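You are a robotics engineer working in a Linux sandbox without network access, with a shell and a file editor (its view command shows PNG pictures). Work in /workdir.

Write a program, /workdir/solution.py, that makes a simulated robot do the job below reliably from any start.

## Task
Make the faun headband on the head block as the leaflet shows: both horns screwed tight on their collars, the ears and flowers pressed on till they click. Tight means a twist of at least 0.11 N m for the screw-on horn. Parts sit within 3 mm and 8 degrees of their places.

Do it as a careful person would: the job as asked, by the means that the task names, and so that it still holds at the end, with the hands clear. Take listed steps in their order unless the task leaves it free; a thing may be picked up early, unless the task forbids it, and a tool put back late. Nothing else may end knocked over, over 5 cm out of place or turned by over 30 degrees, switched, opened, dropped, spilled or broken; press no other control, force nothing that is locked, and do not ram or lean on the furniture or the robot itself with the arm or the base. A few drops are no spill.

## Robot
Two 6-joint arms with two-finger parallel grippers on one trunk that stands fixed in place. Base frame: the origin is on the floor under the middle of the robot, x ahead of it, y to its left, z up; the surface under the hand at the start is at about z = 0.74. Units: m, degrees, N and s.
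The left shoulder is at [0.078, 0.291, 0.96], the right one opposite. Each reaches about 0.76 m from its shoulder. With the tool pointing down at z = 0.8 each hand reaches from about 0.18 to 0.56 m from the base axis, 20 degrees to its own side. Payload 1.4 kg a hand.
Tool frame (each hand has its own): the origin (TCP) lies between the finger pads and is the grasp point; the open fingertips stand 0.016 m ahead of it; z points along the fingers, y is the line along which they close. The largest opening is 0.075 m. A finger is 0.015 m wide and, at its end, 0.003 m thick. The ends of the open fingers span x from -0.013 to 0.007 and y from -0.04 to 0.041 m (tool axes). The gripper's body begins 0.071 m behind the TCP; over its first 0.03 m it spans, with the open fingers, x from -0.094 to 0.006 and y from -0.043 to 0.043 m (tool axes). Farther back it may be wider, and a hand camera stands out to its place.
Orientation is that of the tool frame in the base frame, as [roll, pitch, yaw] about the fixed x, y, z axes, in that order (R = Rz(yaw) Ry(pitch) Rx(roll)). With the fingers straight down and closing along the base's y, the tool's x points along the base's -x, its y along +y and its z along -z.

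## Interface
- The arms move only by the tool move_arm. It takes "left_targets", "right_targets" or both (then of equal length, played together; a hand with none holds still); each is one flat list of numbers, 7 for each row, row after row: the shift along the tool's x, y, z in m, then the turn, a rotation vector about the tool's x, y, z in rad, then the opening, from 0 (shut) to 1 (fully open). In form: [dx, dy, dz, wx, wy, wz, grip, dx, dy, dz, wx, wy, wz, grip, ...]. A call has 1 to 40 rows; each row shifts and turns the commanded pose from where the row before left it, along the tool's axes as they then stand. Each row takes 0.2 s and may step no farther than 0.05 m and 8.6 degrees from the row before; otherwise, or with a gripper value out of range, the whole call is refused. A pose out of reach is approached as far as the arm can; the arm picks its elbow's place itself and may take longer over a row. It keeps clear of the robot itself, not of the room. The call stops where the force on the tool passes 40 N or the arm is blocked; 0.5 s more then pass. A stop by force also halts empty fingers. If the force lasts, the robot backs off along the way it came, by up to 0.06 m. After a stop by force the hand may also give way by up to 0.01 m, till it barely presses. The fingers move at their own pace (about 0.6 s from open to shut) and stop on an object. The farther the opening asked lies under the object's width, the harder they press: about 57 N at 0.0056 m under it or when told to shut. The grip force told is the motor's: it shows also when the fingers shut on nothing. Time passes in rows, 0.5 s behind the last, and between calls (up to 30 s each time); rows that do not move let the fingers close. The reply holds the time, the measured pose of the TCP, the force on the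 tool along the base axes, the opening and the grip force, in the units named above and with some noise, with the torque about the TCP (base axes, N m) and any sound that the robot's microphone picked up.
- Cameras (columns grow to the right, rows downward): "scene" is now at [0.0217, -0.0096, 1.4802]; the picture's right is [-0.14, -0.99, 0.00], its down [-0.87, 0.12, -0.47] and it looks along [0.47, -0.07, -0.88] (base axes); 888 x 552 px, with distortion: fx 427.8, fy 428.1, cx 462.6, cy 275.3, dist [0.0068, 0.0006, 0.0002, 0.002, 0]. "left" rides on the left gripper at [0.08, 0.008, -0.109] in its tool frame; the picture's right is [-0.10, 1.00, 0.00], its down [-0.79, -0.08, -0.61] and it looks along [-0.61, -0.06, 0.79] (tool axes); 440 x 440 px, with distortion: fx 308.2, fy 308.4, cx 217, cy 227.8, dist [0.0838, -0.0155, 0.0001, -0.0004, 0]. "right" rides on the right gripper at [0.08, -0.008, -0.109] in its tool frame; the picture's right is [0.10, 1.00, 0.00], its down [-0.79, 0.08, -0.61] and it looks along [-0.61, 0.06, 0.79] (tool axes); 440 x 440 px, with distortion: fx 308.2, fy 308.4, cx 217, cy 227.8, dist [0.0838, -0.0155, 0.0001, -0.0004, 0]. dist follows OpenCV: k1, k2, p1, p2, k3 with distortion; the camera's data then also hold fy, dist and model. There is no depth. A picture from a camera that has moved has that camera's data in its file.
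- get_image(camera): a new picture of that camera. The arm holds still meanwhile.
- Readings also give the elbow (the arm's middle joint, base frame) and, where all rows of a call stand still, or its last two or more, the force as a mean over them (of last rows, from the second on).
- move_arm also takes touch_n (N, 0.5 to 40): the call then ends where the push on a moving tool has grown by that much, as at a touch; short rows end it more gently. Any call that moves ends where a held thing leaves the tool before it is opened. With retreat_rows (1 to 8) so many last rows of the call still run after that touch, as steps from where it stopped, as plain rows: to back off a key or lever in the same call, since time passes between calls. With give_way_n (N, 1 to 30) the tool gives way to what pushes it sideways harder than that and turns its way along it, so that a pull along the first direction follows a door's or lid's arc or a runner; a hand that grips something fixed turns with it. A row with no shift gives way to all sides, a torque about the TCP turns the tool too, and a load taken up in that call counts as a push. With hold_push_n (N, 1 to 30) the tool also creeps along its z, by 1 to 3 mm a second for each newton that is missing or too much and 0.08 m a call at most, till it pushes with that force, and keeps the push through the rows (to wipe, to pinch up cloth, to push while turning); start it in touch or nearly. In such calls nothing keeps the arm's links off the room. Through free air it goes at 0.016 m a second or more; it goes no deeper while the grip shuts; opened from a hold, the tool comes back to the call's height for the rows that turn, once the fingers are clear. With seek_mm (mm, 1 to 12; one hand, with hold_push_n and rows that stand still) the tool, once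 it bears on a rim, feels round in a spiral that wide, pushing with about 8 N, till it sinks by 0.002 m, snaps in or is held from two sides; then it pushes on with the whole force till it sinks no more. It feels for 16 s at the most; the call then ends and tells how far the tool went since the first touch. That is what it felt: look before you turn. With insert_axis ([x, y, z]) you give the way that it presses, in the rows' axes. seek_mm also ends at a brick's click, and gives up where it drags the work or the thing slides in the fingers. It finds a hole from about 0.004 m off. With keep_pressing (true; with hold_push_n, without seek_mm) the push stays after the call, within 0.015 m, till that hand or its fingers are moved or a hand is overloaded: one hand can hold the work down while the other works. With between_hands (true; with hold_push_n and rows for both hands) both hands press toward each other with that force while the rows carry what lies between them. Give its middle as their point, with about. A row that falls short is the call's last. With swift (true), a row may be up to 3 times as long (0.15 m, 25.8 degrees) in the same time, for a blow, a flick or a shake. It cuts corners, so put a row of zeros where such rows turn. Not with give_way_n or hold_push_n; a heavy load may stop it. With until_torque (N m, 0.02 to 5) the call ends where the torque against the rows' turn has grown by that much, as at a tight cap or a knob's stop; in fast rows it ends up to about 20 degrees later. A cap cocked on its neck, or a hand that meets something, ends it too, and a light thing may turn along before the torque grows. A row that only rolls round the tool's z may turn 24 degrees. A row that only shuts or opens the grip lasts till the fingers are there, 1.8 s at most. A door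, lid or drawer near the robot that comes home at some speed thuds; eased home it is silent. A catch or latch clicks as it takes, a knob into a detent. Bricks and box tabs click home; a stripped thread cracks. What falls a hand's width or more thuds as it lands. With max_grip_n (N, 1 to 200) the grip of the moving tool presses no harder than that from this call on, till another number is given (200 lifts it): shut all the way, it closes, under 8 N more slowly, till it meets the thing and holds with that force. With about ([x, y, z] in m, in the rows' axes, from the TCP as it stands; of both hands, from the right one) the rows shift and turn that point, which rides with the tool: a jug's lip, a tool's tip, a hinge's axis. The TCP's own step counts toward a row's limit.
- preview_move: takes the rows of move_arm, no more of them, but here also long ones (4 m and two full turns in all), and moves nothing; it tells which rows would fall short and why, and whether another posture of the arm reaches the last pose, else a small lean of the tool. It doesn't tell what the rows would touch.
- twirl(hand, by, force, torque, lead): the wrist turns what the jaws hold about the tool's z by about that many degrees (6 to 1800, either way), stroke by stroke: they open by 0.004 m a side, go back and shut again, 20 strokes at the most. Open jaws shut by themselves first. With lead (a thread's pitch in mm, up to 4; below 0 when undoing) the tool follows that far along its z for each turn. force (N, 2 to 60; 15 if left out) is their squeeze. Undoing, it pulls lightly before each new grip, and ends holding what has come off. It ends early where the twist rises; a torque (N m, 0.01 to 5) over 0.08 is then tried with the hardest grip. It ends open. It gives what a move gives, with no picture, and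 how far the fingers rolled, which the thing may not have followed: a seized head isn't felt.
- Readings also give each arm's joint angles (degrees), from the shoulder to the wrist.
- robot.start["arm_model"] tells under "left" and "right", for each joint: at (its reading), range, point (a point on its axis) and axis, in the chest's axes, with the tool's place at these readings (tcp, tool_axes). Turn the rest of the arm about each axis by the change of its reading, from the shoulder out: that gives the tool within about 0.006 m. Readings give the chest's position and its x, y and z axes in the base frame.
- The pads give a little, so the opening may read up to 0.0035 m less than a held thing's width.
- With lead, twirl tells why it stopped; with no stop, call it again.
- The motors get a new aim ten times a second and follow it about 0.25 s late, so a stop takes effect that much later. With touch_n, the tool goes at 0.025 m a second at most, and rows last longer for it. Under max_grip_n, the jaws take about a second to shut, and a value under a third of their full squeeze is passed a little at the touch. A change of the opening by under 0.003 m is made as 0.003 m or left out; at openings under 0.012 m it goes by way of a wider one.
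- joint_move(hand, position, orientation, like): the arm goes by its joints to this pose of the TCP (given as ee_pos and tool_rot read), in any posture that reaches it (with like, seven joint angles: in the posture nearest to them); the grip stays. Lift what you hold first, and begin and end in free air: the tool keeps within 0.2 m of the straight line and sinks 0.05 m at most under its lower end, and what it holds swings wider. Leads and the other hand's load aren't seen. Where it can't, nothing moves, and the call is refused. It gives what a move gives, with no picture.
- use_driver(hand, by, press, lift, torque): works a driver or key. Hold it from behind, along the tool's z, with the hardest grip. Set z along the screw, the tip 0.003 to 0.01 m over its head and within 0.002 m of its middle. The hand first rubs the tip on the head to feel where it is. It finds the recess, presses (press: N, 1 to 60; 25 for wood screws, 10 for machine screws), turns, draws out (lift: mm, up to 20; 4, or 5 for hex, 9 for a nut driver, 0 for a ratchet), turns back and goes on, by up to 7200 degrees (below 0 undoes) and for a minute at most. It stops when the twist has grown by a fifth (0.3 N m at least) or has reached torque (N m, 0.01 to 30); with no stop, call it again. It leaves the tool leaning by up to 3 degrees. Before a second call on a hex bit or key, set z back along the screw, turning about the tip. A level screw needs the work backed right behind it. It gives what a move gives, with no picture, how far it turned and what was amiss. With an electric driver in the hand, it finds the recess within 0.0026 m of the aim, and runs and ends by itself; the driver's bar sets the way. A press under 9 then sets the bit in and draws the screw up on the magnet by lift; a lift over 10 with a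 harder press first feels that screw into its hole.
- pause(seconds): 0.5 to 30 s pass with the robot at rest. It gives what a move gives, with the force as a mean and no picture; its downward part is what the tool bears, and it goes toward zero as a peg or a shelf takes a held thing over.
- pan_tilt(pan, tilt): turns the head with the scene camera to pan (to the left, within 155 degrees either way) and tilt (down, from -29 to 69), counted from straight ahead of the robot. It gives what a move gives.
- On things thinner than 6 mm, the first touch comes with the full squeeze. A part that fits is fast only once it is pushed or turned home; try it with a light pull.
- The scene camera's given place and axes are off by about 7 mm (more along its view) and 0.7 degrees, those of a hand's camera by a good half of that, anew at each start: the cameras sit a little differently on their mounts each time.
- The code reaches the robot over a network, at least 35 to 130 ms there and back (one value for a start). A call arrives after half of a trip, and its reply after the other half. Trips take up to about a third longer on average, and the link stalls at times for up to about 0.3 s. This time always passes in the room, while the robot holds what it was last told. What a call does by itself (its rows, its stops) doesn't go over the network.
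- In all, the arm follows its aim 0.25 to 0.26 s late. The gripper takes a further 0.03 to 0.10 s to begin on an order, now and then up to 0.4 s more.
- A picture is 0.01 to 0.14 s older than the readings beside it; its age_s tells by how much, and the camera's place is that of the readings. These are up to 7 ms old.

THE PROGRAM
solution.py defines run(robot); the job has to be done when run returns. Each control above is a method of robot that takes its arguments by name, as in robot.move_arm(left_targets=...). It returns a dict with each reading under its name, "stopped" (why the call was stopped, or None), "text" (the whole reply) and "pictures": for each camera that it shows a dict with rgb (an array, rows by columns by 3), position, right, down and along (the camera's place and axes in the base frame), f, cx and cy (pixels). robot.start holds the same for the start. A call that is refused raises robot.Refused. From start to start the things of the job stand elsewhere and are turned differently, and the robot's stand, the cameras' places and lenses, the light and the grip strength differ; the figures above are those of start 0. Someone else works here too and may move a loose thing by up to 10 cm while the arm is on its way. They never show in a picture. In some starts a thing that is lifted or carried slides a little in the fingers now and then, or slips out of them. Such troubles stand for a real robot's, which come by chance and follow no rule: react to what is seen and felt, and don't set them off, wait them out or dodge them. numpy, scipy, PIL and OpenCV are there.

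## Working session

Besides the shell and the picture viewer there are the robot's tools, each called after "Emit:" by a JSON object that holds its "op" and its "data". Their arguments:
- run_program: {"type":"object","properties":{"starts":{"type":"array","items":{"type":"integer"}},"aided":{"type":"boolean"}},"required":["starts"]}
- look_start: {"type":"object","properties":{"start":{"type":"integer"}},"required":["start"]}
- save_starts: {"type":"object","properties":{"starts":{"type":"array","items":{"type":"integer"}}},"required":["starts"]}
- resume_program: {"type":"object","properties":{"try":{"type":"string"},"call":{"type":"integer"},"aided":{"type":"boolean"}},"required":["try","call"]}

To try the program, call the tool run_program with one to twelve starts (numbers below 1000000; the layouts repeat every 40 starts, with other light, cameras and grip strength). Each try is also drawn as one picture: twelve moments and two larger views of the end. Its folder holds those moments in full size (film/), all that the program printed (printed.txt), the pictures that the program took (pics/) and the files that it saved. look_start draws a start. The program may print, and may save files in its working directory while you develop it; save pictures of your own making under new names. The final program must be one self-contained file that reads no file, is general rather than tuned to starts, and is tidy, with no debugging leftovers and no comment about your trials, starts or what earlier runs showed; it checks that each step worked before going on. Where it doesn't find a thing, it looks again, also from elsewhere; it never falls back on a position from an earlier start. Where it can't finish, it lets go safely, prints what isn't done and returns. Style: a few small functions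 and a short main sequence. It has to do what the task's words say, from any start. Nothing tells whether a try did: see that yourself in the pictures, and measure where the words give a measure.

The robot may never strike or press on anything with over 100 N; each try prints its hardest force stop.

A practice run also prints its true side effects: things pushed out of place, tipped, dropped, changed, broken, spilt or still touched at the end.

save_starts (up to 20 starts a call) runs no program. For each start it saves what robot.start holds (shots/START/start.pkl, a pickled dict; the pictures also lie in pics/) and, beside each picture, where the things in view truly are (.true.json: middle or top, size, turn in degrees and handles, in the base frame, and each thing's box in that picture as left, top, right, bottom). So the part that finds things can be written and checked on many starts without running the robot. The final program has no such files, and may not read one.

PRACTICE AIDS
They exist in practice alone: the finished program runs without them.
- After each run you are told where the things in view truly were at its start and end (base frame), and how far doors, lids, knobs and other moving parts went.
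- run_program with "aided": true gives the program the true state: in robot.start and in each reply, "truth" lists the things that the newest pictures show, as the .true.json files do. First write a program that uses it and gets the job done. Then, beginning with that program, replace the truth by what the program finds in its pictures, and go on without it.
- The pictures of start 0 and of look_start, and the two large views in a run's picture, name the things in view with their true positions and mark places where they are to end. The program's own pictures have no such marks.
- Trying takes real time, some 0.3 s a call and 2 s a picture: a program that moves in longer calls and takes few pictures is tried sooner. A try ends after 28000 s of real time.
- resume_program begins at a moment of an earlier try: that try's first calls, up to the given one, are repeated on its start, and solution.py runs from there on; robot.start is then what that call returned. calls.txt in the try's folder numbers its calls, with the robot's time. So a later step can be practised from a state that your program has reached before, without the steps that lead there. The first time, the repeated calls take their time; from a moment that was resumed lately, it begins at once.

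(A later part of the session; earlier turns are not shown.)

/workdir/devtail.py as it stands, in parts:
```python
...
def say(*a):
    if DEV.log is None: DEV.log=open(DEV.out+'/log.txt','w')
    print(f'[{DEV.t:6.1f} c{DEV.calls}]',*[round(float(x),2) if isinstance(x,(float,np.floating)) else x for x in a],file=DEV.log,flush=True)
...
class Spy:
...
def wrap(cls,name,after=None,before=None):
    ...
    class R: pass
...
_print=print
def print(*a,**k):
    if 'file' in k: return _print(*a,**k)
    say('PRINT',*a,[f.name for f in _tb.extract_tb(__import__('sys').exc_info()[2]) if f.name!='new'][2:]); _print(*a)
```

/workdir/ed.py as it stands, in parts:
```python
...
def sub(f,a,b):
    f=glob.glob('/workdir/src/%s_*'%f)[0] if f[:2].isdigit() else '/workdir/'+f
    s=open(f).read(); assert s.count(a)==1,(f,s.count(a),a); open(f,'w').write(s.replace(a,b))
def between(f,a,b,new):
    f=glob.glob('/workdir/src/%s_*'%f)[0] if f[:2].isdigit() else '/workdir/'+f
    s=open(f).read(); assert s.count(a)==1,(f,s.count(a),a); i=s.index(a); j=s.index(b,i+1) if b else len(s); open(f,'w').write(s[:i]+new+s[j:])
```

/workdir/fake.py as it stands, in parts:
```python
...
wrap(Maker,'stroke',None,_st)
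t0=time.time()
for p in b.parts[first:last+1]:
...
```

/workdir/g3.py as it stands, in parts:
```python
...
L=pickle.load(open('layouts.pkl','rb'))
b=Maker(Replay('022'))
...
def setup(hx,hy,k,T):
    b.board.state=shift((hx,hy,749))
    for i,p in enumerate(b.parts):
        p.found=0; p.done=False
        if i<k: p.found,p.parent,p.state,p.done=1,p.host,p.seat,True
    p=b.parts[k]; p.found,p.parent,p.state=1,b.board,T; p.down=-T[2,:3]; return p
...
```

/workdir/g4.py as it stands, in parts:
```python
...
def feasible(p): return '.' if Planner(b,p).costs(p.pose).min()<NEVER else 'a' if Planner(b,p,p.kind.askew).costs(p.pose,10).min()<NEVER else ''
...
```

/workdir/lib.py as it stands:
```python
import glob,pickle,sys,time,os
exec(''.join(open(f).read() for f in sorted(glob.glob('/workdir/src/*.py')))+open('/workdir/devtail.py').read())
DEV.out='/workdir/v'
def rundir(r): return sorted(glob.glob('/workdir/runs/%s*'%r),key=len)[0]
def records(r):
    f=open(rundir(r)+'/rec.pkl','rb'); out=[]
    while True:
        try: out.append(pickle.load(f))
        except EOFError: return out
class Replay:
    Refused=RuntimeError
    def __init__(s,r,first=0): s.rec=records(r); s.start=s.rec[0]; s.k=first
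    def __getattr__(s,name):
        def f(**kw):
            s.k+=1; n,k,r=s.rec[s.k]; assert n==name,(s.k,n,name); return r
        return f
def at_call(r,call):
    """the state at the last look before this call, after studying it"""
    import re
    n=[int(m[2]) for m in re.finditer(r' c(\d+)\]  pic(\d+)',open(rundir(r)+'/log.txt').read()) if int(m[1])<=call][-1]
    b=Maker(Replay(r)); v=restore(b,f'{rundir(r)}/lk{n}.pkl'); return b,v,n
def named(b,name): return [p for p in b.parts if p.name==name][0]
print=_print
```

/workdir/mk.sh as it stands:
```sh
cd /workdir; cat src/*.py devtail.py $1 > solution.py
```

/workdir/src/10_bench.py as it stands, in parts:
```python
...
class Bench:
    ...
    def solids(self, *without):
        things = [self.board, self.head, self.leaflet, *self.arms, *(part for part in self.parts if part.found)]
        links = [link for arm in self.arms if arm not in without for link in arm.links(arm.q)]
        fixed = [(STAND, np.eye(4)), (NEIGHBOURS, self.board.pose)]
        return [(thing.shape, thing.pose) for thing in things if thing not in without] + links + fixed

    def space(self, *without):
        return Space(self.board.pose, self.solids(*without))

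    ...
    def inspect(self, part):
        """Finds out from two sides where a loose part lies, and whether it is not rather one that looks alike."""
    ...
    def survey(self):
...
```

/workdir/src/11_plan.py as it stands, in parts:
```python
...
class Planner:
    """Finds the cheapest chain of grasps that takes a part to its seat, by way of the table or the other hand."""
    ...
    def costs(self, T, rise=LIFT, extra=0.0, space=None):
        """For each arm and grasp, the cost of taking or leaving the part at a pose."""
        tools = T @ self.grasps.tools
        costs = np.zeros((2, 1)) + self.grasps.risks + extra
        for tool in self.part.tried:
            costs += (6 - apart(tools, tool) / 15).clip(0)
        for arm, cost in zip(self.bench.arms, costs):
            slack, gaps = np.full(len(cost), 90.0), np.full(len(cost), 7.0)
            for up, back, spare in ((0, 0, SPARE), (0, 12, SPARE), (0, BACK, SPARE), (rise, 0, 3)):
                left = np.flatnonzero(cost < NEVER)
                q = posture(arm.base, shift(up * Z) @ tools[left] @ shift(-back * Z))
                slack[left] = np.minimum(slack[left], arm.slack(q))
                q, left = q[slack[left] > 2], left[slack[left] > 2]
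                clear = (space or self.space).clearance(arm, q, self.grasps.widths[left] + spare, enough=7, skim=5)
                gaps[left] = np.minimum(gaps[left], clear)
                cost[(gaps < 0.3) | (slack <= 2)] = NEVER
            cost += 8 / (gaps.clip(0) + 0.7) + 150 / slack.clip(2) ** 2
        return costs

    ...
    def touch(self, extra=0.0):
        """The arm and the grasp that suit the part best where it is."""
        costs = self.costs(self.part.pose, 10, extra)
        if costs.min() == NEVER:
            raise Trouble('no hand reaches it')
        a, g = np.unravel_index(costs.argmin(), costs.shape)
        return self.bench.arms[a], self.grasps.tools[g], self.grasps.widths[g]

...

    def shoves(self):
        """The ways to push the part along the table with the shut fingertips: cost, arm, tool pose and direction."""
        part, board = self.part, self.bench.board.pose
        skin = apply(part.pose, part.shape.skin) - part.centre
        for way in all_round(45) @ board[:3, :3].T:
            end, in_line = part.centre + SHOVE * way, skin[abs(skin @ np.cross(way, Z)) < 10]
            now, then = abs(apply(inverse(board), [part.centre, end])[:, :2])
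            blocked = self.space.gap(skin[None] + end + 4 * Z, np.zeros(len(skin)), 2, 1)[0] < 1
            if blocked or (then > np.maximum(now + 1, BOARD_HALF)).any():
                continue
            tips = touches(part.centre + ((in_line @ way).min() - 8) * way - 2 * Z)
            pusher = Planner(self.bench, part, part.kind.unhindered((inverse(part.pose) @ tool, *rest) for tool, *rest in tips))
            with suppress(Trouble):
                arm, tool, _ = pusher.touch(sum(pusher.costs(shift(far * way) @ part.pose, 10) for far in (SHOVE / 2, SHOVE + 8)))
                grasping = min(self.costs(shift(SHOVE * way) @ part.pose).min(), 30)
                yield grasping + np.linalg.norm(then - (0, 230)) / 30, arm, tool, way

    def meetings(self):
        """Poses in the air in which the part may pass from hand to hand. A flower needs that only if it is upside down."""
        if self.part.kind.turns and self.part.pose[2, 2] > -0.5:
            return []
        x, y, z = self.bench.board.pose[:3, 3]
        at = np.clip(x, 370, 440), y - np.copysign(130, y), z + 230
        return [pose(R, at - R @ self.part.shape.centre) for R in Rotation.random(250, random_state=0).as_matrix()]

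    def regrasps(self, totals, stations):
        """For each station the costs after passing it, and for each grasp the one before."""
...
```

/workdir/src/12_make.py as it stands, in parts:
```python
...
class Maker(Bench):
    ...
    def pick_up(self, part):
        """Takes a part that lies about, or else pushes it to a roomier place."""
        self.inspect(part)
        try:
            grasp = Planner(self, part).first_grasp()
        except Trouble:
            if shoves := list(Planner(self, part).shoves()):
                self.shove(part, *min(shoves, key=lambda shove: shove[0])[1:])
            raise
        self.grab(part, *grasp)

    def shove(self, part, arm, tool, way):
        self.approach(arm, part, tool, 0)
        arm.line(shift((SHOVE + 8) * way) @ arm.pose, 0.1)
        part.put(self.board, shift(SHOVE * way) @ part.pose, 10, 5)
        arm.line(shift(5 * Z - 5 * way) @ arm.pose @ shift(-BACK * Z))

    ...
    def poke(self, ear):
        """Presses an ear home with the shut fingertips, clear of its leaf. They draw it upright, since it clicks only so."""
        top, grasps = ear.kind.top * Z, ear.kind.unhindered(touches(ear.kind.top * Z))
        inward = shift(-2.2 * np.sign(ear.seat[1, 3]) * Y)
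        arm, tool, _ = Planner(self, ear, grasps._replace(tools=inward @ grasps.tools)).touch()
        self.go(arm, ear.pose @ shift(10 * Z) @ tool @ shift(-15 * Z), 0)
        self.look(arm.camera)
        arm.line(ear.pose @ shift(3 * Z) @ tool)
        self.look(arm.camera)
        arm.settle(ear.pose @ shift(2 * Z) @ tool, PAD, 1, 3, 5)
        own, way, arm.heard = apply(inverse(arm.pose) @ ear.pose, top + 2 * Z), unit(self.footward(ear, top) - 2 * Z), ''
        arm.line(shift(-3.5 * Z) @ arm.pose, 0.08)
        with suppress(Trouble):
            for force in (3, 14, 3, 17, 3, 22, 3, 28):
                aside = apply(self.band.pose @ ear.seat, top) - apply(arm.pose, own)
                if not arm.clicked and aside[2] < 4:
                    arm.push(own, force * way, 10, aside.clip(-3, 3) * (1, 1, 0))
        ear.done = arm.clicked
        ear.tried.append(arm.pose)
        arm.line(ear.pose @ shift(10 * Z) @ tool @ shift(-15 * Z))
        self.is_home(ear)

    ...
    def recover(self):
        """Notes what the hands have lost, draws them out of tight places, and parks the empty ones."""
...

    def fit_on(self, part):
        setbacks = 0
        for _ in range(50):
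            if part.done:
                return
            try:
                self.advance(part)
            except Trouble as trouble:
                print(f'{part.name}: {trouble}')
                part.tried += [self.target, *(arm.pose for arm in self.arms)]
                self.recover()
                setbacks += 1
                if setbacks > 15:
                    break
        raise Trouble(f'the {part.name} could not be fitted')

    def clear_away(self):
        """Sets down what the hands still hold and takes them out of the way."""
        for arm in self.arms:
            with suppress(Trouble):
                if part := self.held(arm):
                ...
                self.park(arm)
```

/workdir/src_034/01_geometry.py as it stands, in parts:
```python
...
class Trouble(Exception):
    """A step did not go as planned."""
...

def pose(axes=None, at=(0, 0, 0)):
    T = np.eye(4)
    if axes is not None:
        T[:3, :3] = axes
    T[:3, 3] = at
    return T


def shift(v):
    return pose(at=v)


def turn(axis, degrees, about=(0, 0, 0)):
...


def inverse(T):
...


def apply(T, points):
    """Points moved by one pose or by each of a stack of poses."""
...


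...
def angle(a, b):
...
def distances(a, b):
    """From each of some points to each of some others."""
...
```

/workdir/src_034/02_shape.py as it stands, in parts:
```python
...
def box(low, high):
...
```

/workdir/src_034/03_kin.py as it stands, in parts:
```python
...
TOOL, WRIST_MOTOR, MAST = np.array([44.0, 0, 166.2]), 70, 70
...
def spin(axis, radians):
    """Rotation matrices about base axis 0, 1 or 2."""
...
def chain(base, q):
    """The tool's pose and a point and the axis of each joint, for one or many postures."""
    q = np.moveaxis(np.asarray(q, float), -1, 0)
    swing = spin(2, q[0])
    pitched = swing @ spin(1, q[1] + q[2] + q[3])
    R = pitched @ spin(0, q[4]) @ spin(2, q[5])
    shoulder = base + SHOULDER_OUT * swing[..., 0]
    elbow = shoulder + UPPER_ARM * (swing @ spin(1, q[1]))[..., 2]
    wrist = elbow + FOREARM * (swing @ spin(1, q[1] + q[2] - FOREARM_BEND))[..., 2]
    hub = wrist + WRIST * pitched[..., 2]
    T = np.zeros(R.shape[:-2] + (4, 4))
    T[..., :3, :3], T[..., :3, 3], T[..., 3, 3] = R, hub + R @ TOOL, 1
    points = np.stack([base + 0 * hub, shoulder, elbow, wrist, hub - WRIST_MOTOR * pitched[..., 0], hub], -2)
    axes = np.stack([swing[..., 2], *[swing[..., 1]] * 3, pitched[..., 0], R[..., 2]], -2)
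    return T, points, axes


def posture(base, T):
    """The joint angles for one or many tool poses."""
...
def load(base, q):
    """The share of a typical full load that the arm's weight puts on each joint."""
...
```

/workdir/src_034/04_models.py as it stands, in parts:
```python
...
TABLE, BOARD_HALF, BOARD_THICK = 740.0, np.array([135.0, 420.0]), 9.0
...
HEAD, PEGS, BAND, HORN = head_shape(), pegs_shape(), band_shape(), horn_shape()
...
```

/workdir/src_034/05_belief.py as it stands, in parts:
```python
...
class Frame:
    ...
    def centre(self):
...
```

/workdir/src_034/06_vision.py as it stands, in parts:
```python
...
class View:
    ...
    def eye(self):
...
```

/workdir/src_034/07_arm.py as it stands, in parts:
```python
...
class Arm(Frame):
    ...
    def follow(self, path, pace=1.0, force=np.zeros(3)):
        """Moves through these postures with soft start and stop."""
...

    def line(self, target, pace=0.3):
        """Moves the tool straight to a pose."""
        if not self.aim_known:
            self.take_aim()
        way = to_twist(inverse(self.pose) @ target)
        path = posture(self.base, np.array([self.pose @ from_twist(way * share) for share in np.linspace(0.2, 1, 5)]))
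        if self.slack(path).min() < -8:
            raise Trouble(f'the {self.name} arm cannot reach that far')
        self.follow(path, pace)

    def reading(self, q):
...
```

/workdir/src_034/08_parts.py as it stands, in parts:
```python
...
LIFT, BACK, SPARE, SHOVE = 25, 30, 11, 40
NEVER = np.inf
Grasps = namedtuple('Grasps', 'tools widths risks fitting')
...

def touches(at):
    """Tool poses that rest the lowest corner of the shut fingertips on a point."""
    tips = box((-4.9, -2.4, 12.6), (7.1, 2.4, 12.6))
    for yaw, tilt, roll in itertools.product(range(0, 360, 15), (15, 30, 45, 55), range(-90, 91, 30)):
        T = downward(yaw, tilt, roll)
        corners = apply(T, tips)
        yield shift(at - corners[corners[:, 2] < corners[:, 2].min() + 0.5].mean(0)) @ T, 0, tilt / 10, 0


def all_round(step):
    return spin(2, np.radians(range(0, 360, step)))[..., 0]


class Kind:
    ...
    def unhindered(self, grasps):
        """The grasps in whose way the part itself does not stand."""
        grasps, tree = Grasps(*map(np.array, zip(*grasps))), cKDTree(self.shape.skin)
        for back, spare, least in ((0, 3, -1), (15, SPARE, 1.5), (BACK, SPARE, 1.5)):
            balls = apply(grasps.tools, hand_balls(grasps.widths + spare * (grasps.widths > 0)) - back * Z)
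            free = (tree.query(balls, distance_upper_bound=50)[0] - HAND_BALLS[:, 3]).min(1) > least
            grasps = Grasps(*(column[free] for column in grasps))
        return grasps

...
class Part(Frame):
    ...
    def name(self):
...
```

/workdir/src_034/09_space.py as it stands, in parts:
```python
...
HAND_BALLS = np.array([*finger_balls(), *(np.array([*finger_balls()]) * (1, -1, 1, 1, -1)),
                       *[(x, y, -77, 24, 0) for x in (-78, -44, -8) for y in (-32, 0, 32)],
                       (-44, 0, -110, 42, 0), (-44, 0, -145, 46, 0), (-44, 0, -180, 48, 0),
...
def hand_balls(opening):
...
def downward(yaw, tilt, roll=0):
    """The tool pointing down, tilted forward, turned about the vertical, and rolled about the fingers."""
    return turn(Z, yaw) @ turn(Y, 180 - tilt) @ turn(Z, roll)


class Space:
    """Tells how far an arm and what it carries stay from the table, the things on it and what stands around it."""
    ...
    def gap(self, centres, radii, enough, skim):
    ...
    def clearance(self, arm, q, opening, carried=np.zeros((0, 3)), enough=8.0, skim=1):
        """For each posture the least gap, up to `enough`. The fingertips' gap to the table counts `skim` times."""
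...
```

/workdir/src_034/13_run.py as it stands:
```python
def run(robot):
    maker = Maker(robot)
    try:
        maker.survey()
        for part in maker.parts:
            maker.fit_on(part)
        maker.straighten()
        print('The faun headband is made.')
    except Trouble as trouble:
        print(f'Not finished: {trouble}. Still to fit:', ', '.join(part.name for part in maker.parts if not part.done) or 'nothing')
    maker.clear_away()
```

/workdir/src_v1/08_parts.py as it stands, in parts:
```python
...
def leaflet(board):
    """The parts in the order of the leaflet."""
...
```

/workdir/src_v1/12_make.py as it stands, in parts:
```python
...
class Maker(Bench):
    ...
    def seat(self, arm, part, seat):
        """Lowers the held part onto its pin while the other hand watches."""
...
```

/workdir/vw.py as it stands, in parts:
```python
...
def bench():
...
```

```bash
cd /workdir && cp -r src src_035 && cat ed.py && export OMP_NUM_THREADS=1 && python - <<'E'
from ed import *
sub('01','''def pose(axes=None, at=(0, 0, 0)):
    T = np.eye(4)
    if axes is not None:
        T[:3, :3] = axes
    T[:3, 3] = at
    return T
''','''def pose(axes=np.eye(3), at=(0, 0, 0)):
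    T = np.zeros(np.shape(axes)[:-2] + (4, 4))
    T[..., :3, :3], T[..., :3, 3], T[..., 3, 3] = axes, at, 1
    return T
''')
sub('03','''    T = np.zeros(R.shape[:-2] + (4, 4))
    T[..., :3, :3], T[..., :3, 3], T[..., 3, 3] = R, hub + R @ TOOL, 1
''','')
sub('03','    return T, points, axes','    return pose(R, hub + R @ TOOL), points, axes')
sub('09','for y in (-32, 0, 32)','for y in (-25, 0, 25)')
sub('09','    return turn(Z, yaw) @ turn(Y, 180 - tilt) @ turn(Z, roll)','    return pose(spin(2, np.radians(yaw)) @ spin(1, np.radians(180 - tilt)) @ spin(2, np.radians(roll)))')
sub('08','''def touches(at):
    """Tool poses that rest the lowest corner of the shut fingertips on a point."""
    tips = box((-4.9, -2.4, 12.6), (7.1, 2.4, 12.6))
    for yaw, tilt, roll in itertools.product(range(0, 360, 15), (15, 30, 45, 55), range(-90, 91, 30)):
        T = downward(yaw, tilt, roll)
        corners = apply(T, tips)
        yield shift(at - corners[corners[:, 2] < corners[:, 2].min() + 0.5].mean(0)) @ T, 0, tilt / 10, 0
''','''def touches(at, bearings):
    """For each yaw, tilt and roll, the tool pose that rests the lowest corner of the shut fingertips on a point."""
    yaw, tilt, roll = np.transpose(list(bearings))
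    tools = downward(yaw, tilt, roll)
    corners = apply(tools, box((-4.9, -2.4, 12.6), (7.1, 2.4, 12.6)))
    low = corners[..., 2:] < corners[..., 2:].min(1, keepdims=True) + 0.5
    tools[:, :3, 3] = at - (corners * low).sum(1) / low.sum(1)
    return Grasps(tools, 0 * tilt, tilt / 10, 0 * tilt)
''')
sub('12','''        top, grasps = ear.kind.top * Z, ear.kind.unhindered(touches(ear.kind.top * Z))
        inward = shift(-2.2 * np.sign(ear.seat[1, 3]) * Y)
''','''        top, inward = ear.kind.top * Z, shift(-2.2 * np.sign(ear.seat[1, 3]) * Y)
        grasps = ear.kind.unhindered(zip(*touches(top, itertools.product(range(0, 360, 15), (15, 30, 45, 55), range(-90, 91, 30)))))
''')
sub('07','def line(self, target, pace=0.3):','def line(self, target, pace=0.3, force=np.zeros(3)):')
sub('07','''        self.follow(path, pace)
''','''        self.follow(path, pace, force)
''')
sub('11','''self.grasps.widths[left] + spare, enough=7''','''opened(self.grasps.widths[left], spare), enough=7''')
sub('08','hand_balls(grasps.widths + spare * (grasps.widths > 0))','hand_balls(opened(grasps.widths, spare))')
sub('08','''def all_round(step):''','''def opened(widths, spare):
    """The openings with which the fingers come; for a touch they stay shut."""
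    return widths + spare * (widths > 0)


def all_round(step):''')
a=open('src/11_plan.py').read(); i=a.index('    def shoves(self):'); j=a.index('    def meetings(self):')
a=a[:i]+'''    def shoves(self):
        """The ways to push or drag the part along the table: cost, arm, tool pose, direction and the force on its back."""
        part, board = self.part, self.bench.board.pose
        skin = apply(part.pose, part.shape.skin) - part.centre
        back = skin[skin[:, 2] > np.where(distances(skin[:, :2], skin[::3, :2]) < 4, skin[::3, 2], 0).max(1) - 1.2]
        for way in all_round(45) @ board[:3, :3].T:
            end, in_line = part.centre + SHOVE * way, skin[abs(skin @ np.cross(way, Z)) < 10]
            now, then = abs(apply(inverse(board), [part.centre, end])[:, :2])
            blocked = self.space.gap(skin[None] + end + 4 * Z, np.zeros(len(skin)), 2, 1)[0] < 1
            if blocked or (then > np.maximum(now + 1, BOARD_HALF)).any():
                continue
            cost = min(self.costs(shift(SHOVE * way) @ part.pose).min(), 30) + np.linalg.norm(then - (0, 230)) / 5
            for points, force in (([((in_line @ way).min() - 8) * way - 2 * Z], 0), (back * (0.8, 0.8, 1) + 2 * Z, 4)):
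                with suppress(Trouble):
                    yield cost + force, *self.sweep(part.centre + points, way), way, force

    def sweep(self, points, way, count=20000):
        """The arm and the tool pose with which the shut fingertips get from one of some points along a way."""
        part, dice = self.part, np.random.default_rng(len(self.part.tried))
        tips = touches(dice.choice(points, count), dice.uniform((0, 15, 0), (360, 55, 360), (count, 3)))
        tips = tips._replace(tools=inverse(part.pose) @ tips.tools)
        fitting = Planner(self.bench, part, tips).costs(part.pose, 10).min(0).argsort()[:2000]
        mover = Planner(self.bench, part, part.kind.unhindered(zip(*(column[fitting] for column in tips))))
        return mover.touch(sum(mover.costs(shift(far * way) @ part.pose, 10) for far in (16, 32, SHOVE + 8)))[:2]

'''+a[j:]
open('src/11_plan.py','w').write(a)
sub('11','''        if costs.min() == NEVER:
            raise Trouble('no hand reaches it')''','''        if not (costs < NEVER).any():
            raise Trouble('no hand reaches it')''')
sub('12','def shove(self, part, arm, tool, way):','def shove(self, part, arm, tool, way, force):')
sub('12','arm.line(shift((SHOVE + 8) * way) @ arm.pose, 0.1)','arm.line(shift((SHOVE + 8) * way) @ arm.pose, 0.1, -force * Z)')
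sub('12','or else pushes it to a roomier place','or else shoves it to a roomier place')
E
grep -n "shove" devtail.py; grep -n "grasps or" src/11_plan.py
cat > g12.py <<'E'
from g4 import *
import resource
cases=pickle.load(open(f'v/hard{sys.argv[1]}.pkl','rb'))
if sys.argv[1]=='330': cases=[((330,-75,2,L[8]['parts'][2][1]),L[8]['leaflet'],'8')]+cases
for case,lf,x in cases[int(sys.argv[2])::int(sys.argv[3])]:
    b.leaflet.state=lf; p=setup(*case); t=time.time(); out=[]; c=apply(p.state,p.shape.centre); p.tried=[]
    for i in range(4):
        r=feasible(p)
        if r: out.append(r); break
        sh=list(Planner(b,p).shoves())
        if not sh: out.append('X'); break
        cost,arm,tool,way,force=min(sh,key=lambda s:s[0]); 
        g=b.space(p,*b.arms).clearance(arm,posture(arm.base,p.pose@tool)[None],0.,skim=5)[0]
        out.append(f'{arm.name[0]}{force}({way[0]:.0f},{way[1]:.0f})g{g:.0f}'); p.state=shift(44*way)@p.state
    print(x,*case[:2],p.noun,c.round(),*out,round(time.time()-t),'s',resource.getrusage(0).ru_maxrss//1000,'MB',flush=True)
E
(timeout 570 python g12.py 330 0 4 > v/a1.txt &  timeout 570 python g12.py 330 2 4 > v/a2.txt; wait); cat v/a1.txt v/a2.txt
```

```text
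import glob
def sub(f,a,b):
    f=glob.glob('/workdir/src/%s_*'%f)[0] if f[:2].isdigit() else '/workdir/'+f
    s=open(f).read(); assert s.count(a)==1,(f,s.count(a),a); open(f,'w').write(s.replace(a,b))
def between(f,a,b,new):
    f=glob.glob('/workdir/src/%s_*'%f)[0] if f[:2].isdigit() else '/workdir/'+f
    s=open(f).read(); assert s.count(a)==1,(f,s.count(a),a); i=s.index(a); j=s.index(b,i+1) if b else len(s); open(f,'w').write(s[:i]+new+s[j:])
18:        self.bench, self.part, self.grasps = bench, part, grasps or part.kind.grasps
8 330 -75 collar [-154.  -33.   -1.] X 19 s 1148 MB
X 330 75 collar [-139.   -0.    2.] l4(-0,-1)g1 a 10 s 1148 MB
X 330 25 collar [-177.  200.   -4.] l0(0,1)g8 l0(-0,-1)g8 l0(0,1)g8 l0(-0,-1)g8 20 s 1148 MB
X 330 25 horn [-160.   -0.    5.] l4(0,1)g4 r4(0,1)g7 a 25 s 1148 MB
X 330 -75 horn [-172.  -40.    4.] X 7 s 1148 MB
X 330 -75 horn [-172.  -80.    4.] r4(-0,-1)g3 r4(-0,-1)g8 r4(-0,-1)g8 r0(-0,-1)g5 25 s 1148 MB
X 330 25 horn [-153. -120.    2.] l0(-0,-1)g3 l0(-0,-1)g6 r0(-0,-1)g6 r0(0,1)g7 41 s 1148 MB
X 330 125 horn [-172. -200.    4.] l0(-0,-1)g5 r0(0,1)g8 l0(-0,-1)g5 r0(0,1)g8 35 s 1148 MB
X 330 125 horn [-153. -330.    2.] r0(0,1)g6 r0(0,1)g6 r0(0,1)g6 r0(-0,-1)g7 53 s 1148 MB
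X 330 -75 horn [-153.  330.    2.] l0(-0,-1)g7 l0(-0,-1)g7 l0(-0,-1)g6 l0(0,1)g6 49 s 1148 MB
X 330 -25 ear [-145.   -0.    2.] X 13 s 1148 MB
X 330 25 ear [-134.   40.    3.] l4(0,1)g8 a 12 s 1148 MB
X 330 25 ear [-151.  -80.   -0.] r4(-0,-1)g7 l0(-0,-1)g5 r0(-0,-1)g7 r0(-0,-1)g6 42 s 1148 MB
X 330 25 red rose [-134.   -0.   11.] a 6 s 1148 MB
X 330 125 red rose [-147.    0.    2.] X 7 s 1148 MB
e 330 125 red rose [-132.   40.   12.] l4(1,1)g8 . 20 s 1148 MB
X 380 -75 horn [-146.    0.    7.] l0(0,1)g8 l0(0,1)g8 a 38 s 1148 MB
X 380 25 horn [-136.   40.   12.] l0(0,1)g8 a 19 s 1148 MB
X 380 25 horn [-160.  -80.    5.] r0(-0,-1)g8 a 14 s 1148 MB
X 330 -25 collar [-152.    0.    2.] X 20 s 1148 MB
X 330 75 collar [-177.   -0.   -4.] X 6 s 1148 MB
X 330 125 horn [-115.   -0.   12.] l0(0,1)g7 . 20 s 1148 MB
X 330 25 horn [-160.   40.    5.] l4(0,1)g4 r4(0,1)g8 . 16 s 1148 MB
X 330 75 horn [-160.   40.    5.] l4(0,1)g4 l4(0,1)g7 . 15 s 1148 MB
e 330 -25 horn [-160.   80.    5.] r4(0,1)g8 . 9 s 1148 MB
X 330 125 horn [-172. -120.    4.] l4(-0,-1)g4 l4(-0,-1)g6 l0(-0,-1)g4 r0(0,1)g8 31 s 1148 MB
X 330 -75 horn [-153.  200.    2.] l0(0,1)g6 l0(-0,-1)g6 l0(0,1)g6 l0(-0,-1)g6 47 s 1148 MB
X 330 125 horn [-172. -330.    4.] r0(0,1)g8 r0(0,1)g8 r0(0,1)g8 l0(-0,-1)g4 33 s 1148 MB
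X 330 -75 ear [-145.   -0.    2.] X 13 s 1148 MB
X 330 125 ear [-151.    0.   -0.] l4(-0,-1)g4 l4(-0,-1)g5 l0(-0,-1)g5 l0(-0,-1)g5 36 s 1148 MB
X 330 -25 ear [-145.   80.    2.] r0(0,1)g3 r0(0,1)g6 a 21 s 1148 MB
X 330 125 ear [-145.  120.    2.] l0(0,1)g4 l0(0,1)g6 a 19 s 1148 MB
X 330 -25 daisy [-149.   -0.    2.] X 14 s 1148 MB
e 330 125 pink rose [-113.   40.   11.] . 0 s 1148 MB
X 330 75 daisy [-182.  -80.    1.] X 11 s 1148 MB
X 380 125 horn [-119.    0.   11.] r0(-0,-1)g8 . 25 s 1148 MB
X 380 -25 horn [-136.   40.   12.] l0(0,1)g8 a 21 s 1148 MB
```

```bash
cd /workdir && export OMP_NUM_THREADS=1 && python - <<'E'
from ed import *
sub('11','''        skin = apply(part.pose, part.shape.skin) - part.centre
        back = skin[skin[:, 2] > np.where(distances(skin[:, :2], skin[::3, :2]) < 4, skin[::3, 2], 0).max(1) - 1.2]
''','''        skin = apply(part.pose, part.shape.skin[::len(part.shape.skin) // 2500 + 1]) - part.centre
        back = skin[skin[:, 2] > np.where(distances(skin[:, :2], skin[:, :2]) < 4, skin[:, 2], 0).max(1) - 1.2]
''')
sub('11','''    def shoves(self):''','''    def is_hemmed_in(self):
        """Whether no plain grasp would be left to the part, where it lies, once the parts before it are fitted."""
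        bench, band = self.bench, self.bench.head.pose @ self.bench.band.seat
        fitted = [(BAND, band), *((part.shape, band @ part.seat) for part in bench.parts[1:bench.parts.index(self.part)])]
        return self.costs(self.part.pose, space=Space(bench.board.pose, bench.solids(*bench.parts, *bench.arms) + fitted)).min() == NEVER

    def shoves(self):''')
sub('12','''    def fit_on(self, part):''','''    def make_room(self):
        """Lays the parts on the board that would be hard to get at beside the headband."""
        for part in self.parts[1:] * 4:
            try:
                if part.found and Planner(self, part).is_hemmed_in():
                    self.pick_up(part)
            except Trouble:
                self.recover()
            self.clear_away()

    def fit_on(self, part):''')
sub('13','''        maker.survey()
''','''        maker.survey()
        maker.make_room()
''')
E
cat > g16.py <<'E'
from g3 import *
print([len(p.shape.skin) for p in b.parts])
for s,d in L.items():
    b.board.state=d['board']; b.leaflet.state=d['leaflet']; t=time.time()
    for p,(fo,T,seat) in zip(b.parts,d['parts']): p.seat=seat; p.down=-T[2,:3]; p.found,p.parent,p.state=fo,b.board,T
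    h=[p for p in b.parts[1:] if p.found and Planner(b,p).is_hemmed_in()]; t=time.time()-t
    print(s,d['board'][:2,3].round(),round(t,1),[(p.noun,apply(p.state,p.shape.centre).round().tolist(),round(angle(p.pose[:3,2],Z)),round(Planner(b,p).costs(p.pose).min(),1)) for p in h],flush=True)
E
python g16.py | sed 's/np.float64//g'
```

```text
[9074, 863, 863, 2496, 2496, 1842, 1842, 633, 633, 616, 616, 616, 633]
0 [476. -30.] 0.6 []
1 [392. -24.] 0.5 []
2 [485.  84.] 0.5 []
3 [481. 135.] 0.5 [('horn', [132.0, -169.0, 11.0], 80, (inf)), ('ear', [-40.0, -138.0, 6.0], 101, (3.0)), ('pink rose', [121.0, 7.0, 11.0], 1, (inf))]
4 [489.  67.] 0.5 []
5 [335. 122.] 0.5 [('ear', [-112.0, 168.0, 5.0], 91, (inf))]
6 [377. -34.] 0.5 []
7 [489. 129.] 0.5 []
8 [335. -74.] 0.4 [('collar', [-154.0, -33.0, -1.0], 17, (inf))]
9 [423. 123.] 0.5 []
10 [418. -33.] 0.6 []
11 [430. -19.] 0.6 []
12 [420.  22.] 0.5 [('horn', [132.0, 67.0, 13.0], 79, (inf))]
13 [471.  38.] 0.5 []
14 [393. -27.] 0.5 []
15 [384. -69.] 0.5 []
16 [435.  71.] 0.5 [('ear', [-107.0, -434.0, -2.0], 107, (inf))]
17 [369.  79.] 0.6 []
18 [522.  28.] 0.5 [('pink rose', [215.0, 243.0, 2.0], 60, (inf))]
19 [470.  28.] 0.6 [('ear', [145.0, 321.0, 0.0], 112, (inf)), ('red rose', [-2.0, 111.0, 11.0], 1, (1.1))]
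20 [492.  69.] 0.5 []
21 [475.  35.] 0.5 [('sunflower', [147.0, -42.0, 3.0], 4, (inf))]
22 [522. -32.] 0.4 []
23 [376.  71.] 0.5 []
```

```bash
cd /workdir && export OMP_NUM_THREADS=1 && cat > g17.py <<'E'
from g3 import *
def later(p,gs):
    band=b.head.pose@b.band.seat
    fitted = [(BAND, band), *((o.shape, band @ o.seat) for o in b.parts[1:b.parts.index(p)])]
    return round(Planner(b,p,gs).costs(p.pose,10,space=Space(b.board.pose, b.solids(*b.parts, *b.arms) + fitted)).min(),1)
for s,d in L.items():
    b.board.state=d['board']; b.leaflet.state=d['leaflet']; t=time.time()
    for p,(fo,T,seat) in zip(b.parts,d['parts']): p.seat=seat; p.down=-T[2,:3]; p.found,p.parent,p.state=fo,b.board,T
    h=[p for p in b.parts[1:] if p.found and Planner(b,p).is_hemmed_in()]; t=time.time()-t
    if h: print(s,d['board'][:2,3].round(),round(t,1),[(p.noun,apply(p.state,p.shape.centre).round().tolist(),round(angle(p.pose[:3,2],Z)),later(p,p.kind.askew),round(Planner(b,p,p.kind.askew).costs(p.pose,10).min(),1)) for p in h],flush=True)
E
python g17.py | sed 's/np.float64//g'
```

```text
3 [481. 135.] 0.5 [('horn', [132.0, -169.0, 11.0], 80, (5.3), (5.3)), ('ear', [-40.0, -138.0, 6.0], 101, (7.7), (3.0)), ('pink rose', [121.0, 7.0, 11.0], 1, (4.5), (4.5))]
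5 [335. 122.] 0.5 [('ear', [-112.0, 168.0, 5.0], 91, (13.7), (6.3))]
8 [335. -74.] 0.5 [('collar', [-154.0, -33.0, -1.0], 17, (inf), (inf))]
12 [420.  22.] 0.5 [('horn', [132.0, 67.0, 13.0], 79, (15.6), (12.2))]
16 [435.  71.] 0.4 [('ear', [-107.0, -434.0, -2.0], 107, (3.4), (3.4))]
18 [522.  28.] 0.5 [('pink rose', [215.0, 243.0, 2.0], 60, (13.9), (13.9))]
19 [470.  28.] 0.5 [('ear', [145.0, 321.0, 0.0], 112, (7.9), (inf)), ('red rose', [-2.0, 111.0, 11.0], 1, (9.0), (1.1))]
21 [475.  35.] 0.5 [('sunflower', [147.0, -42.0, 3.0], 4, (5.6), (5.6))]
```

```bash
cd /workdir && export OMP_NUM_THREADS=1 && python - <<'E'
from ed import *
between('11','    def is_hemmed_in(self):','    def shoves(self):','''    def is_hemmed_in(self):
        """Whether hardly a grasp would be left to the part, where it lies, once the parts before it are fitted."""
        bench, part, band = self.bench, self.part, self.bench.head.pose @ self.bench.band.seat
        fitted = [(BAND, band), *((other.shape, band @ other.seat) for other in bench.parts[1:bench.parts.index(part)])]
        space = Space(bench.board.pose, bench.solids(*bench.parts, *bench.arms) + fitted)
        return (self.costs(part.pose, space=space).min() == NEVER
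                and Planner(bench, part, part.kind.askew).costs(part.pose, 10, space=space).min() > 18)

''')
E
cat devtail.py; sed -i 's/^t0=time.time()$/t0=time.time()\nif first==0: b.make_room()/' fake.py; python fake.py 8 0 2 330 -75; cat v/fake8*330_-75/log.txt | cut -c1-170 | head -70
```

```text
# ================================================================ development only
import pickle as _pk, time as _time, os as _os, traceback as _tb, zlib as _zl
np.set_printoptions(precision=2, suppress=True, linewidth=200)
class DEV: t=0; calls=0; pics=0; log=None; rec=None; bench=None; t0=_time.time(); truth=None; out='.'
def say(*a):
    if DEV.log is None: DEV.log=open(DEV.out+'/log.txt','w')
    print(f'[{DEV.t:6.1f} c{DEV.calls}]',*[round(float(x),2) if isinstance(x,(float,np.floating)) else x for x in a],file=DEV.log,flush=True)
def nm(x): return getattr(x,'name','board' if x.shape is BOARD else 'head')
class Cap(BaseException): pass
DEV.cap=125
class Spy:
    def __init__(s,robot): s.r=robot; s.start=robot.start; s.Refused=robot.Refused; DEV.rec=open('rec.pkl','wb'); _pk.dump(robot.start,DEV.rec)
    def __getattr__(s,name):
        def f(**kw):
            DEV.calls+=1
            if _time.time()-DEV.t0>DEV.cap*60: say('TIMECAP'); raise Cap()
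            try: r=getattr(s.r,name)(**kw)
            except s.Refused as e: say('REFUSED',name,e); _pk.dump((name,kw,str(e)),DEV.rec); raise
            DEV.t=r.get('t',DEV.t); DEV.last=r if name!='get_image' else getattr(DEV,'last',None); _pk.dump((name,kw,{k:v for k,v in r.items() if k not in('pictures','truth')}),DEV.rec); DEV.rec.flush()
            if name=='get_image': DEV.pics+=1; DEV.truth=r.get('truth')
            else:
                odd=[l for l in r['text'].splitlines() if not l.startswith(('t:','left_','right_','chest','head pan','right joints allow','left joints allow','stops so far'))]
                if odd or r['stopped']: say('  TEXT',name,r['stopped'],odd)
            return r
        return f
def overlay(b,v,sc=2):
    im=cv2.resize((255*(v.rgb[:,:,::-1]/255)**0.75).astype(np.uint8),None,fx=sc,fy=sc,interpolation=cv2.INTER_CUBIC)
    for t in [b.board,b.head,b.leaflet,*b.arms,*[p for p in b.parts if p.found]]:
        _,uv,n,ln,*_=v.outline(t.shape,t.pose,b.solids(t)); sh=getattr(v,'shares',{}).get(t,1)
        for p,nn,l in zip(uv,n,ln):
            d=nn[::-1]*[1,-1]*min(l,4)/4
            cv2.line(im,tuple(((p-d+.5)*sc*16-8).astype(int)),tuple(((p+d+.5)*sc*16-8).astype(int)),(255,255,0) if sh is None or sh>=.4 else (0,0,255),1,cv2.LINE_AA,4)
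    return np.ascontiguousarray(im if v.camera is b.scene else im[::-1,::-1])
def snap(b,v,tag=''):
    cv2.imwrite(f'{DEV.out}/o{DEV.pics:03d}{tag}.jpg',overlay(b,v),[1,85])
def wrap(cls,name,after=None,before=None):
    old=getattr(cls,name)
    def new(s,*a,**k):
        m=before(s,*a,**k) if before else None
        r=old(s,*a,**k)
        try: after and after(s,r,m,*a,**k)
        except Exception as e: say('DEVERROR',name,repr(e))
        return r
    setattr(cls,name,new)
def tw(T): t=to_twist(T); return np.r_[np.degrees(t[:3]),t[3:]].round(1)
def _look(s,v,m,*a,**k):
    cam=v.camera
    say(f' pic{DEV.pics}',cam.name,'fix',tw(inverse(m)@inverse(s.board.pose)@(cam.parent or cam).pose),' '.join(f'{nm(t).replace("left ","L").replace("right ","R")}:{x:.2f}' for t,x in v.shares.items() if x is not None)); snap(s,v)
    whole=v.paint(s.solids()); got={}
    for t,x in v.shares.items():
        if (x or 0)>0.65:
            own=v.paint([(t.shape,t.pose)])
            for c in set(t.shape.colours)-{'none'}:
                px=(v.tones-cam.tint)[(cv2.erode(np.uint8((own==NUMBER[c])&(whole==own)),np.ones((3,3)))>0)&(v.valid>0)]
                if len(px)>8: got[str(c)]=px[np.random.default_rng(0).integers(len(px),size=40)]
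    _pk.dump((cam.name,got),open(DEV.out+'/tones.pkl','ab'))
wrap(Bench,'study',_look,lambda s,v:inverse(s.board.pose)@(v.camera.parent or v.camera).pose)
wrap(Bench,'adopt',lambda s,r,m,fs:say(' adopt',[(p.name,*p.centre.round().tolist(),round(angle(p.pose[:3,2],Z))) for p in m if p.found],'missing',[p.name for p in m if not p.found],'top',max([f.score for f in fs],default=0)),lambda s,fs:[p for p in s.parts if not p.found])
wrap(Bench,'find_parts',lambda s,r,m,v:snap(s,v,'f'))
def _settle(s,r,m,T,point=(0,0,0),*a,**k): say('  settle',s.name,r,DEV.calls-m,apply(T,point)-apply(s.pose,point),tw(T@inverse(s.pose))[:3])
wrap(Arm,'settle',_settle,lambda *a,**k:DEV.calls)
def dump(b):
    fr=b.belief.frames; skip=('belief','robot','shape','kind','other','camera','span','host')
    return b.belief.cov,[{**{k:(fr.index(v) if k=='parent' and v else v) for k,v in f.__dict__.items() if k not in skip}} for f in fr]
def save(b,tag):
    _pk.dump(dump(b),open(f'{DEV.out}/ck{DEV.calls}.pkl','wb')); say('CHECKPOINT',tag)
def _picture(s,pic,m,cam):
    _pk.dump((*dump(s),cam.name,{**pic,'rgb':cv2.imencode('.jpg',pic['rgb'],[1,97,7,0x111111])[1]},DEV.truth),open(f'{DEV.out}/lk{DEV.pics}.pkl','wb'))
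wrap(Bench,'picture',_picture)
def restore(b,path):
    b.belief.cov,ds,*more=_pk.load(open(path,'rb')); fr=b.belief.frames
    for f,d in zip(fr,ds):
        f.__dict__.update({k:v for k,v in d.items() if k not in("stem","lag_weight","lag_sum")}); f.parent=None if d['parent'] is None else fr[d['parent']]
    for a in b.arms: a.shape=hand_shape(round(a.opening*4)/4)
    for p in b.parts: p.tried=p.__dict__.pop('mishaps',p.tried)
    for p in b.parts:
        p.shape=p.kind.shape
        if p.parent in b.arms and 'pinched' not in ds[fr.index(p)]: p.pinched=apply(inverse(p.state),PAD)
    nouns=[p.noun for p in b.parts]; b.parts.sort(key=lambda p:(nouns.index(p.noun),-p.seat[1,3]))
    if more:
        DEV.truth=more[2]; cam=[c for c in (b.scene,*[a.camera for a in b.arms]) if c.name==more[0]][0]
        return View({**more[1],'rgb':cv2.imdecode(more[1]['rgb'],1)},cam)
NAMES={'headband':'vine headband','collar':'moss collar','horn':'screw-on horn','left ear':'left faun ear','right ear':'right faun ear','pink rose':'pink rose','daisy':'white daisy','sunflower':'yellow sunflower','red rose':'red rose'}
def tname(p): return [v for k,v in NAMES.items() if p.name.endswith(k)][0]
def resumed(robot,run,call):
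    import glob
    d=sorted(glob.glob('/workdir/runs/%s*'%run),key=len)[0]
    class R: pass
    r=R(); r.start=_pk.load(open(d+'/rec.pkl','rb')); r.Refused=robot.Refused
    s=Spy(r); s.r=robot; b=Maker(s); restore(b,f'{d}/ck{call}.pkl'); DEV.calls=call; return b
def off(p): T=p.offset; return np.r_[np.degrees(T[:2,2]),yaw_of(T),T[:3,3]].round(1)
wrap(Arm,'fingers',lambda s,r,m,*a,**k:a[0]==0 and say('  fingers',s.name,a,'->',s.opening,DEV.last[s.name+'_finger_force']))
wrap(Planner,'plan',lambda s,r,m,*a,**k:say('PLAN',s.part.name,' | '.join(f'{l.arm.name} w{s.grasps.widths[l.grasp]} {s.grasps.tools[l.grasp][:3,2]} {l.where}' for l in r),round(yaw_of(r[-1].end))))
def _state(tag): return lambda s,r,m,*a,**k:say(tag,[p for p in a if isinstance(p,Part)][0].name,r,off([p for p in a if isinstance(p,Part)][0]),'band',off(s.band),'head',tw(s.head.state)[2:5])
for _n in('lower','is_home','has_arrived','press'): wrap(Maker,_n,_state(_n.upper()))
wrap(Maker,'pinch',None,lambda s,a,p,tool,*x:setattr(DEV,'tool',tool))
wrap(Maker,'grab',lambda s,r,m,p,*x:say('GRABBED',p.name,p.parent.name,tw(DEV.tool@p.state)))
wrap(Planner,'touch',lambda s,r,m,*x:say('TOUCH',s.part.name,r[0].name,r[2],r[1][:3,1:3].T.ravel()))
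wrap(Maker,'survey',lambda s,r,m:save(s,'survey')); wrap(Maker,'fit_on',lambda s,r,m,p:save(s,p.name+' cpu %d min %d'%(_time.process_time(),(_time.time()-DEV.t0)/60)))
wrap(Maker,'straighten',lambda s,r,m:say('STRAIGHT',off(s.band),[off(p)[5] for p in s.parts]))
wrap(Maker,'look_with_both',lambda s,r,m:[say('   off',off(p)) for p in s.parts if p.parent in s.arms])

def _push(s,*a,**k): DEV.pushing=True; return s.pose
def _pushed(s,r,m,pt,f,*a,**k): DEV.pushing=False; say('  pushed',f,apply(s.pose,pt)-apply(m,pt),tw(s.pose@inverse(m))[:3],s.heard)
wrap(Arm,'push',_pushed,_push); DEV.pushing=False
wrap(Arm,'send',lambda s,r,m,*a,**k:DEV.pushing and say('   force',DEV.last[s.name+'_ft_force']))
def _w0(s,*a): DEV.tq=[]; return a[0].pose
def _w1(s,r,m,a,h,t): say('TWIST',t,r,DEV.tq,tw(inverse(m)@a.pose),a.opening); DEV.tq=None
DEV.tq=None; wrap(Maker,'withstands',_w1,_w0); wrap(Arm,'follow',lambda s,r,m,*a,**k:DEV.tq is not None and DEV.tq.append(s.torque[2]))
DEV.sh=[]; wrap(View,'fit',lambda s,r,m,t,o,least=0:least==NEVER and t.shape is HORN and DEV.sh.append('%d:%.2f'%(yaw_of(t.offset),r or 0)))
wrap(Maker,'has_arrived',lambda *a:(say('   horn as',*DEV.sh),DEV.sh.clear()))
_print=print
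def print(*a,**k):
    if 'file' in k: return _print(*a,**k)
    say('PRINT',*a,[f.name for f in _tb.extract_tb(__import__('sys').exc_info()[2]) if f.name!='new'][2:]); _print(*a)
hea78 col88 col76 | ['8', '0', '2', '330', '-75'] t 357 looks 55 cpu 61
[   4.3 c1]  look right
[  16.3 c3]  look left
[  16.3 c3] TOUCH left collar right 0.0 [ 0.68  0.74  0.   -0.5   0.46 -0.74]
[  24.9 c5]   fingers right (0,) -> 0.0 0
[  29.8 c6]   fingers right (0,) -> 0.0 0
[  29.8 c6]  look right
[  29.8 c6]   settle right True 0 [-0.  0. -0.] [-0.  0. -0.]
[  34.7 c8]  look right
[  38.2 c9]   settle right True 1 [ 0.02  0.04 -0.02] [ 0.1 -0.1 -0.1]
[  54.3 c14]  look right
[  66.1 c16]  look left
[  66.1 c16] TOUCH left collar right 40 [ 0.5   0.87  0.   -0.61  0.35 -0.71]
[  79.4 c19]  look right
[  79.4 c19]   settle right True 0 [-0.  0. -0.] [ 0. -0. -0.]
[  84.3 c21]  look right
[  87.8 c22]   settle right True 1 [ 0.    0.03 -0.01] [ 0.1 -0.1 -0.2]
[  88.7 c23]   fingers right (0, 30) -> 39.0 0
[  90.8 c24]  look right
[  90.8 c24] GRABBED left collar right [ 0.1 -0.1 -0.2  0.   0.  -0. ]
[  99.5 c25]  look right
[ 118.2 c31]  look left
[ 124.7 c32]  look left
[ 124.7 c32] PLAN headband left w6 [ 0.7   0.12 -0.71] seat 0
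[ 134.5 c34]  look left
[ 134.5 c34]   settle left True 0 [-0. -0. -0.] [ 0. -0. -0.]
[ 139.4 c36]  look left
[ 142.9 c37]   settle left True 1 [ 0.09 -0.13 -0.05] [0.7 0.3 0. ]
[ 143.8 c38]   fingers left (0, 57) -> 5.0 0
[ 145.9 c39]  look left
[ 145.9 c39] GRABBED headband left [-0.2  0.7  0.1 -1.4 -0.5  0.1]
[ 145.9 c39] PLAN headband left w6 [ 0.71  0.12 -0.7 ] seat 0
[ 154.4 c40]  look left
[ 163.2 c42]  look right
[ 168.1 c44]  look left
[ 168.1 c44]  look right
[ 168.1 c44]    off [-0. -0.  0.  0.  0. 34.]
[ 173.6 c45]   settle left True 1 [ 0.06  0.01 -0.03] [-0.1 -0.1 -0.2]
[ 173.6 c45]  look left
[ 173.6 c45]  look right
[ 173.6 c45]    off [ 0.1 -0.1  0.2 -0.1 -0.  32. ]
[ 173.6 c45]   settle left True 0 [ 0.06  0.01 -0.03] [-0.1 -0.1 -0.2]
[ 181.5 c46]  look left
[ 181.5 c46]  look right
[ 181.5 c46]    off [-0. -0. -0.  0.  0. -1.]
[ 181.5 c46] LOWER headband None [-0. -0. -0.  0.  0. -1.] band [-0. -0. -0.  0.  0. -1.] head [0. 0. 0.]
[ 188.5 c48]  look left
[ 188.5 c48]  look right
[ 188.5 c48] IS_HOME headband True [-0. -0. -0.  0. -0. -0.] band [-0. -0. -0.  0. -0. -0.] head [-0.  0. -0.]
[ 188.5 c48] CHECKPOINT headband cpu 43 min 0
[ 203.2 c51]  look left
[ 209.9 c52]  look left
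[ 209.9 c52] PLAN left collar right w40 [-0.61  0.35 -0.71] seat -60
[ 226.0 c55]  look right
[ 226.0 c55]   settle right True 0 [-0.  0. -0.] [-0. -0.  0.]
[ 230.9 c57]  look right
[ 234.4 c58]   settle right True 1 [-0.01  0.1  -0.05] [-0.5 -0.2 -0. ]
[ 235.3 c59]   fingers right (0, 30) -> 39.0 0
[ 237.4 c60]  look right
[ 237.4 c60] GRABBED left collar right [-0.5 -0.3  0.  -0.  -0.  -0. ]
[ 237.4 c60] PLAN left collar right w40 [-0.62  0.36 -0.7 ] seat -60
[ 244.1 c61]  look right
[ 252.0 c62]  look left
[ 256.9 c64]  look left
[ 256.9 c64]  look right
[ 256.9 c64]    off [ -0.    0.  -60.   -0.   -0.   23.5]
[ 262.4 c65]   settle right True 1 [ 0.01  0.11 -0.05] [ 0.2 -0.1 -0.1]
[ 262.4 c65]  look left
[ 262.4 c65]  look right
[ 262.4 c65]    off [  0.1   0.2 -59.9  -0.   -0.1  21.5]
[ 262.4 c65]   settle right True 0 [ 0.01  0.11 -0.05] [ 0.2 -0.1 -0.1]
```

```bash
cd /workdir && cat > t9.py <<'E'
def _sh0(s,p,a,tool,way,force): say('SHOVE',p.name,a.name,way,force,p.centre,'gap',s.space(p,*s.arms).clearance(a,posture(a.base,p.pose@tool)[None],0.,enough=20,skim=5)[0])
wrap(Maker,'shove',None,_sh0)
def _run(robot):
    b=Maker(robot); b.survey()
    hem=[p for p in b.parts[1:] if p.found and Planner(b,p).is_hemmed_in()]; print('hemmed',[(p.name,p.centre.round()) for p in hem],'missing',[p.name for p in b.parts if not p.found])
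    if b.board.pose[0,3]<350 and b.board.pose[1,3]<-50:
        b.make_room()
        for p in hem: b.inspect(p); print(p.name,p.centre.round(),round(angle(p.pose[:3,2],Z)))
        return
    for k in (1,3,5,7,6):
        p=b.parts[k]
        try:
            b.inspect(p); c=p.centre; t=angle(p.pose[:3,2],Z)
            sh=[x for x in Planner(b,p).shoves() if x[-1]]
            if not sh: print(p.name,'no drag'); continue
            x=min(sh,key=lambda x:x[0]); b.shove(p,*x[1:]); b.recover(); b.inspect(p)
            print(p.name,x[3].round(1),(p.centre-c).round(),round(t),round(angle(p.pose[:3,2],Z)))
        except Trouble as e: print(p.name,e); b.recover()
def run(robot):
    try: _run(Spy(robot))
    except Cap: _print('TIMECAP')
    except Exception: say(_tb.format_exc()); _print(_tb.format_exc()[-300:])
E
sh mk.sh t9.py
```

```text
(no output)
```

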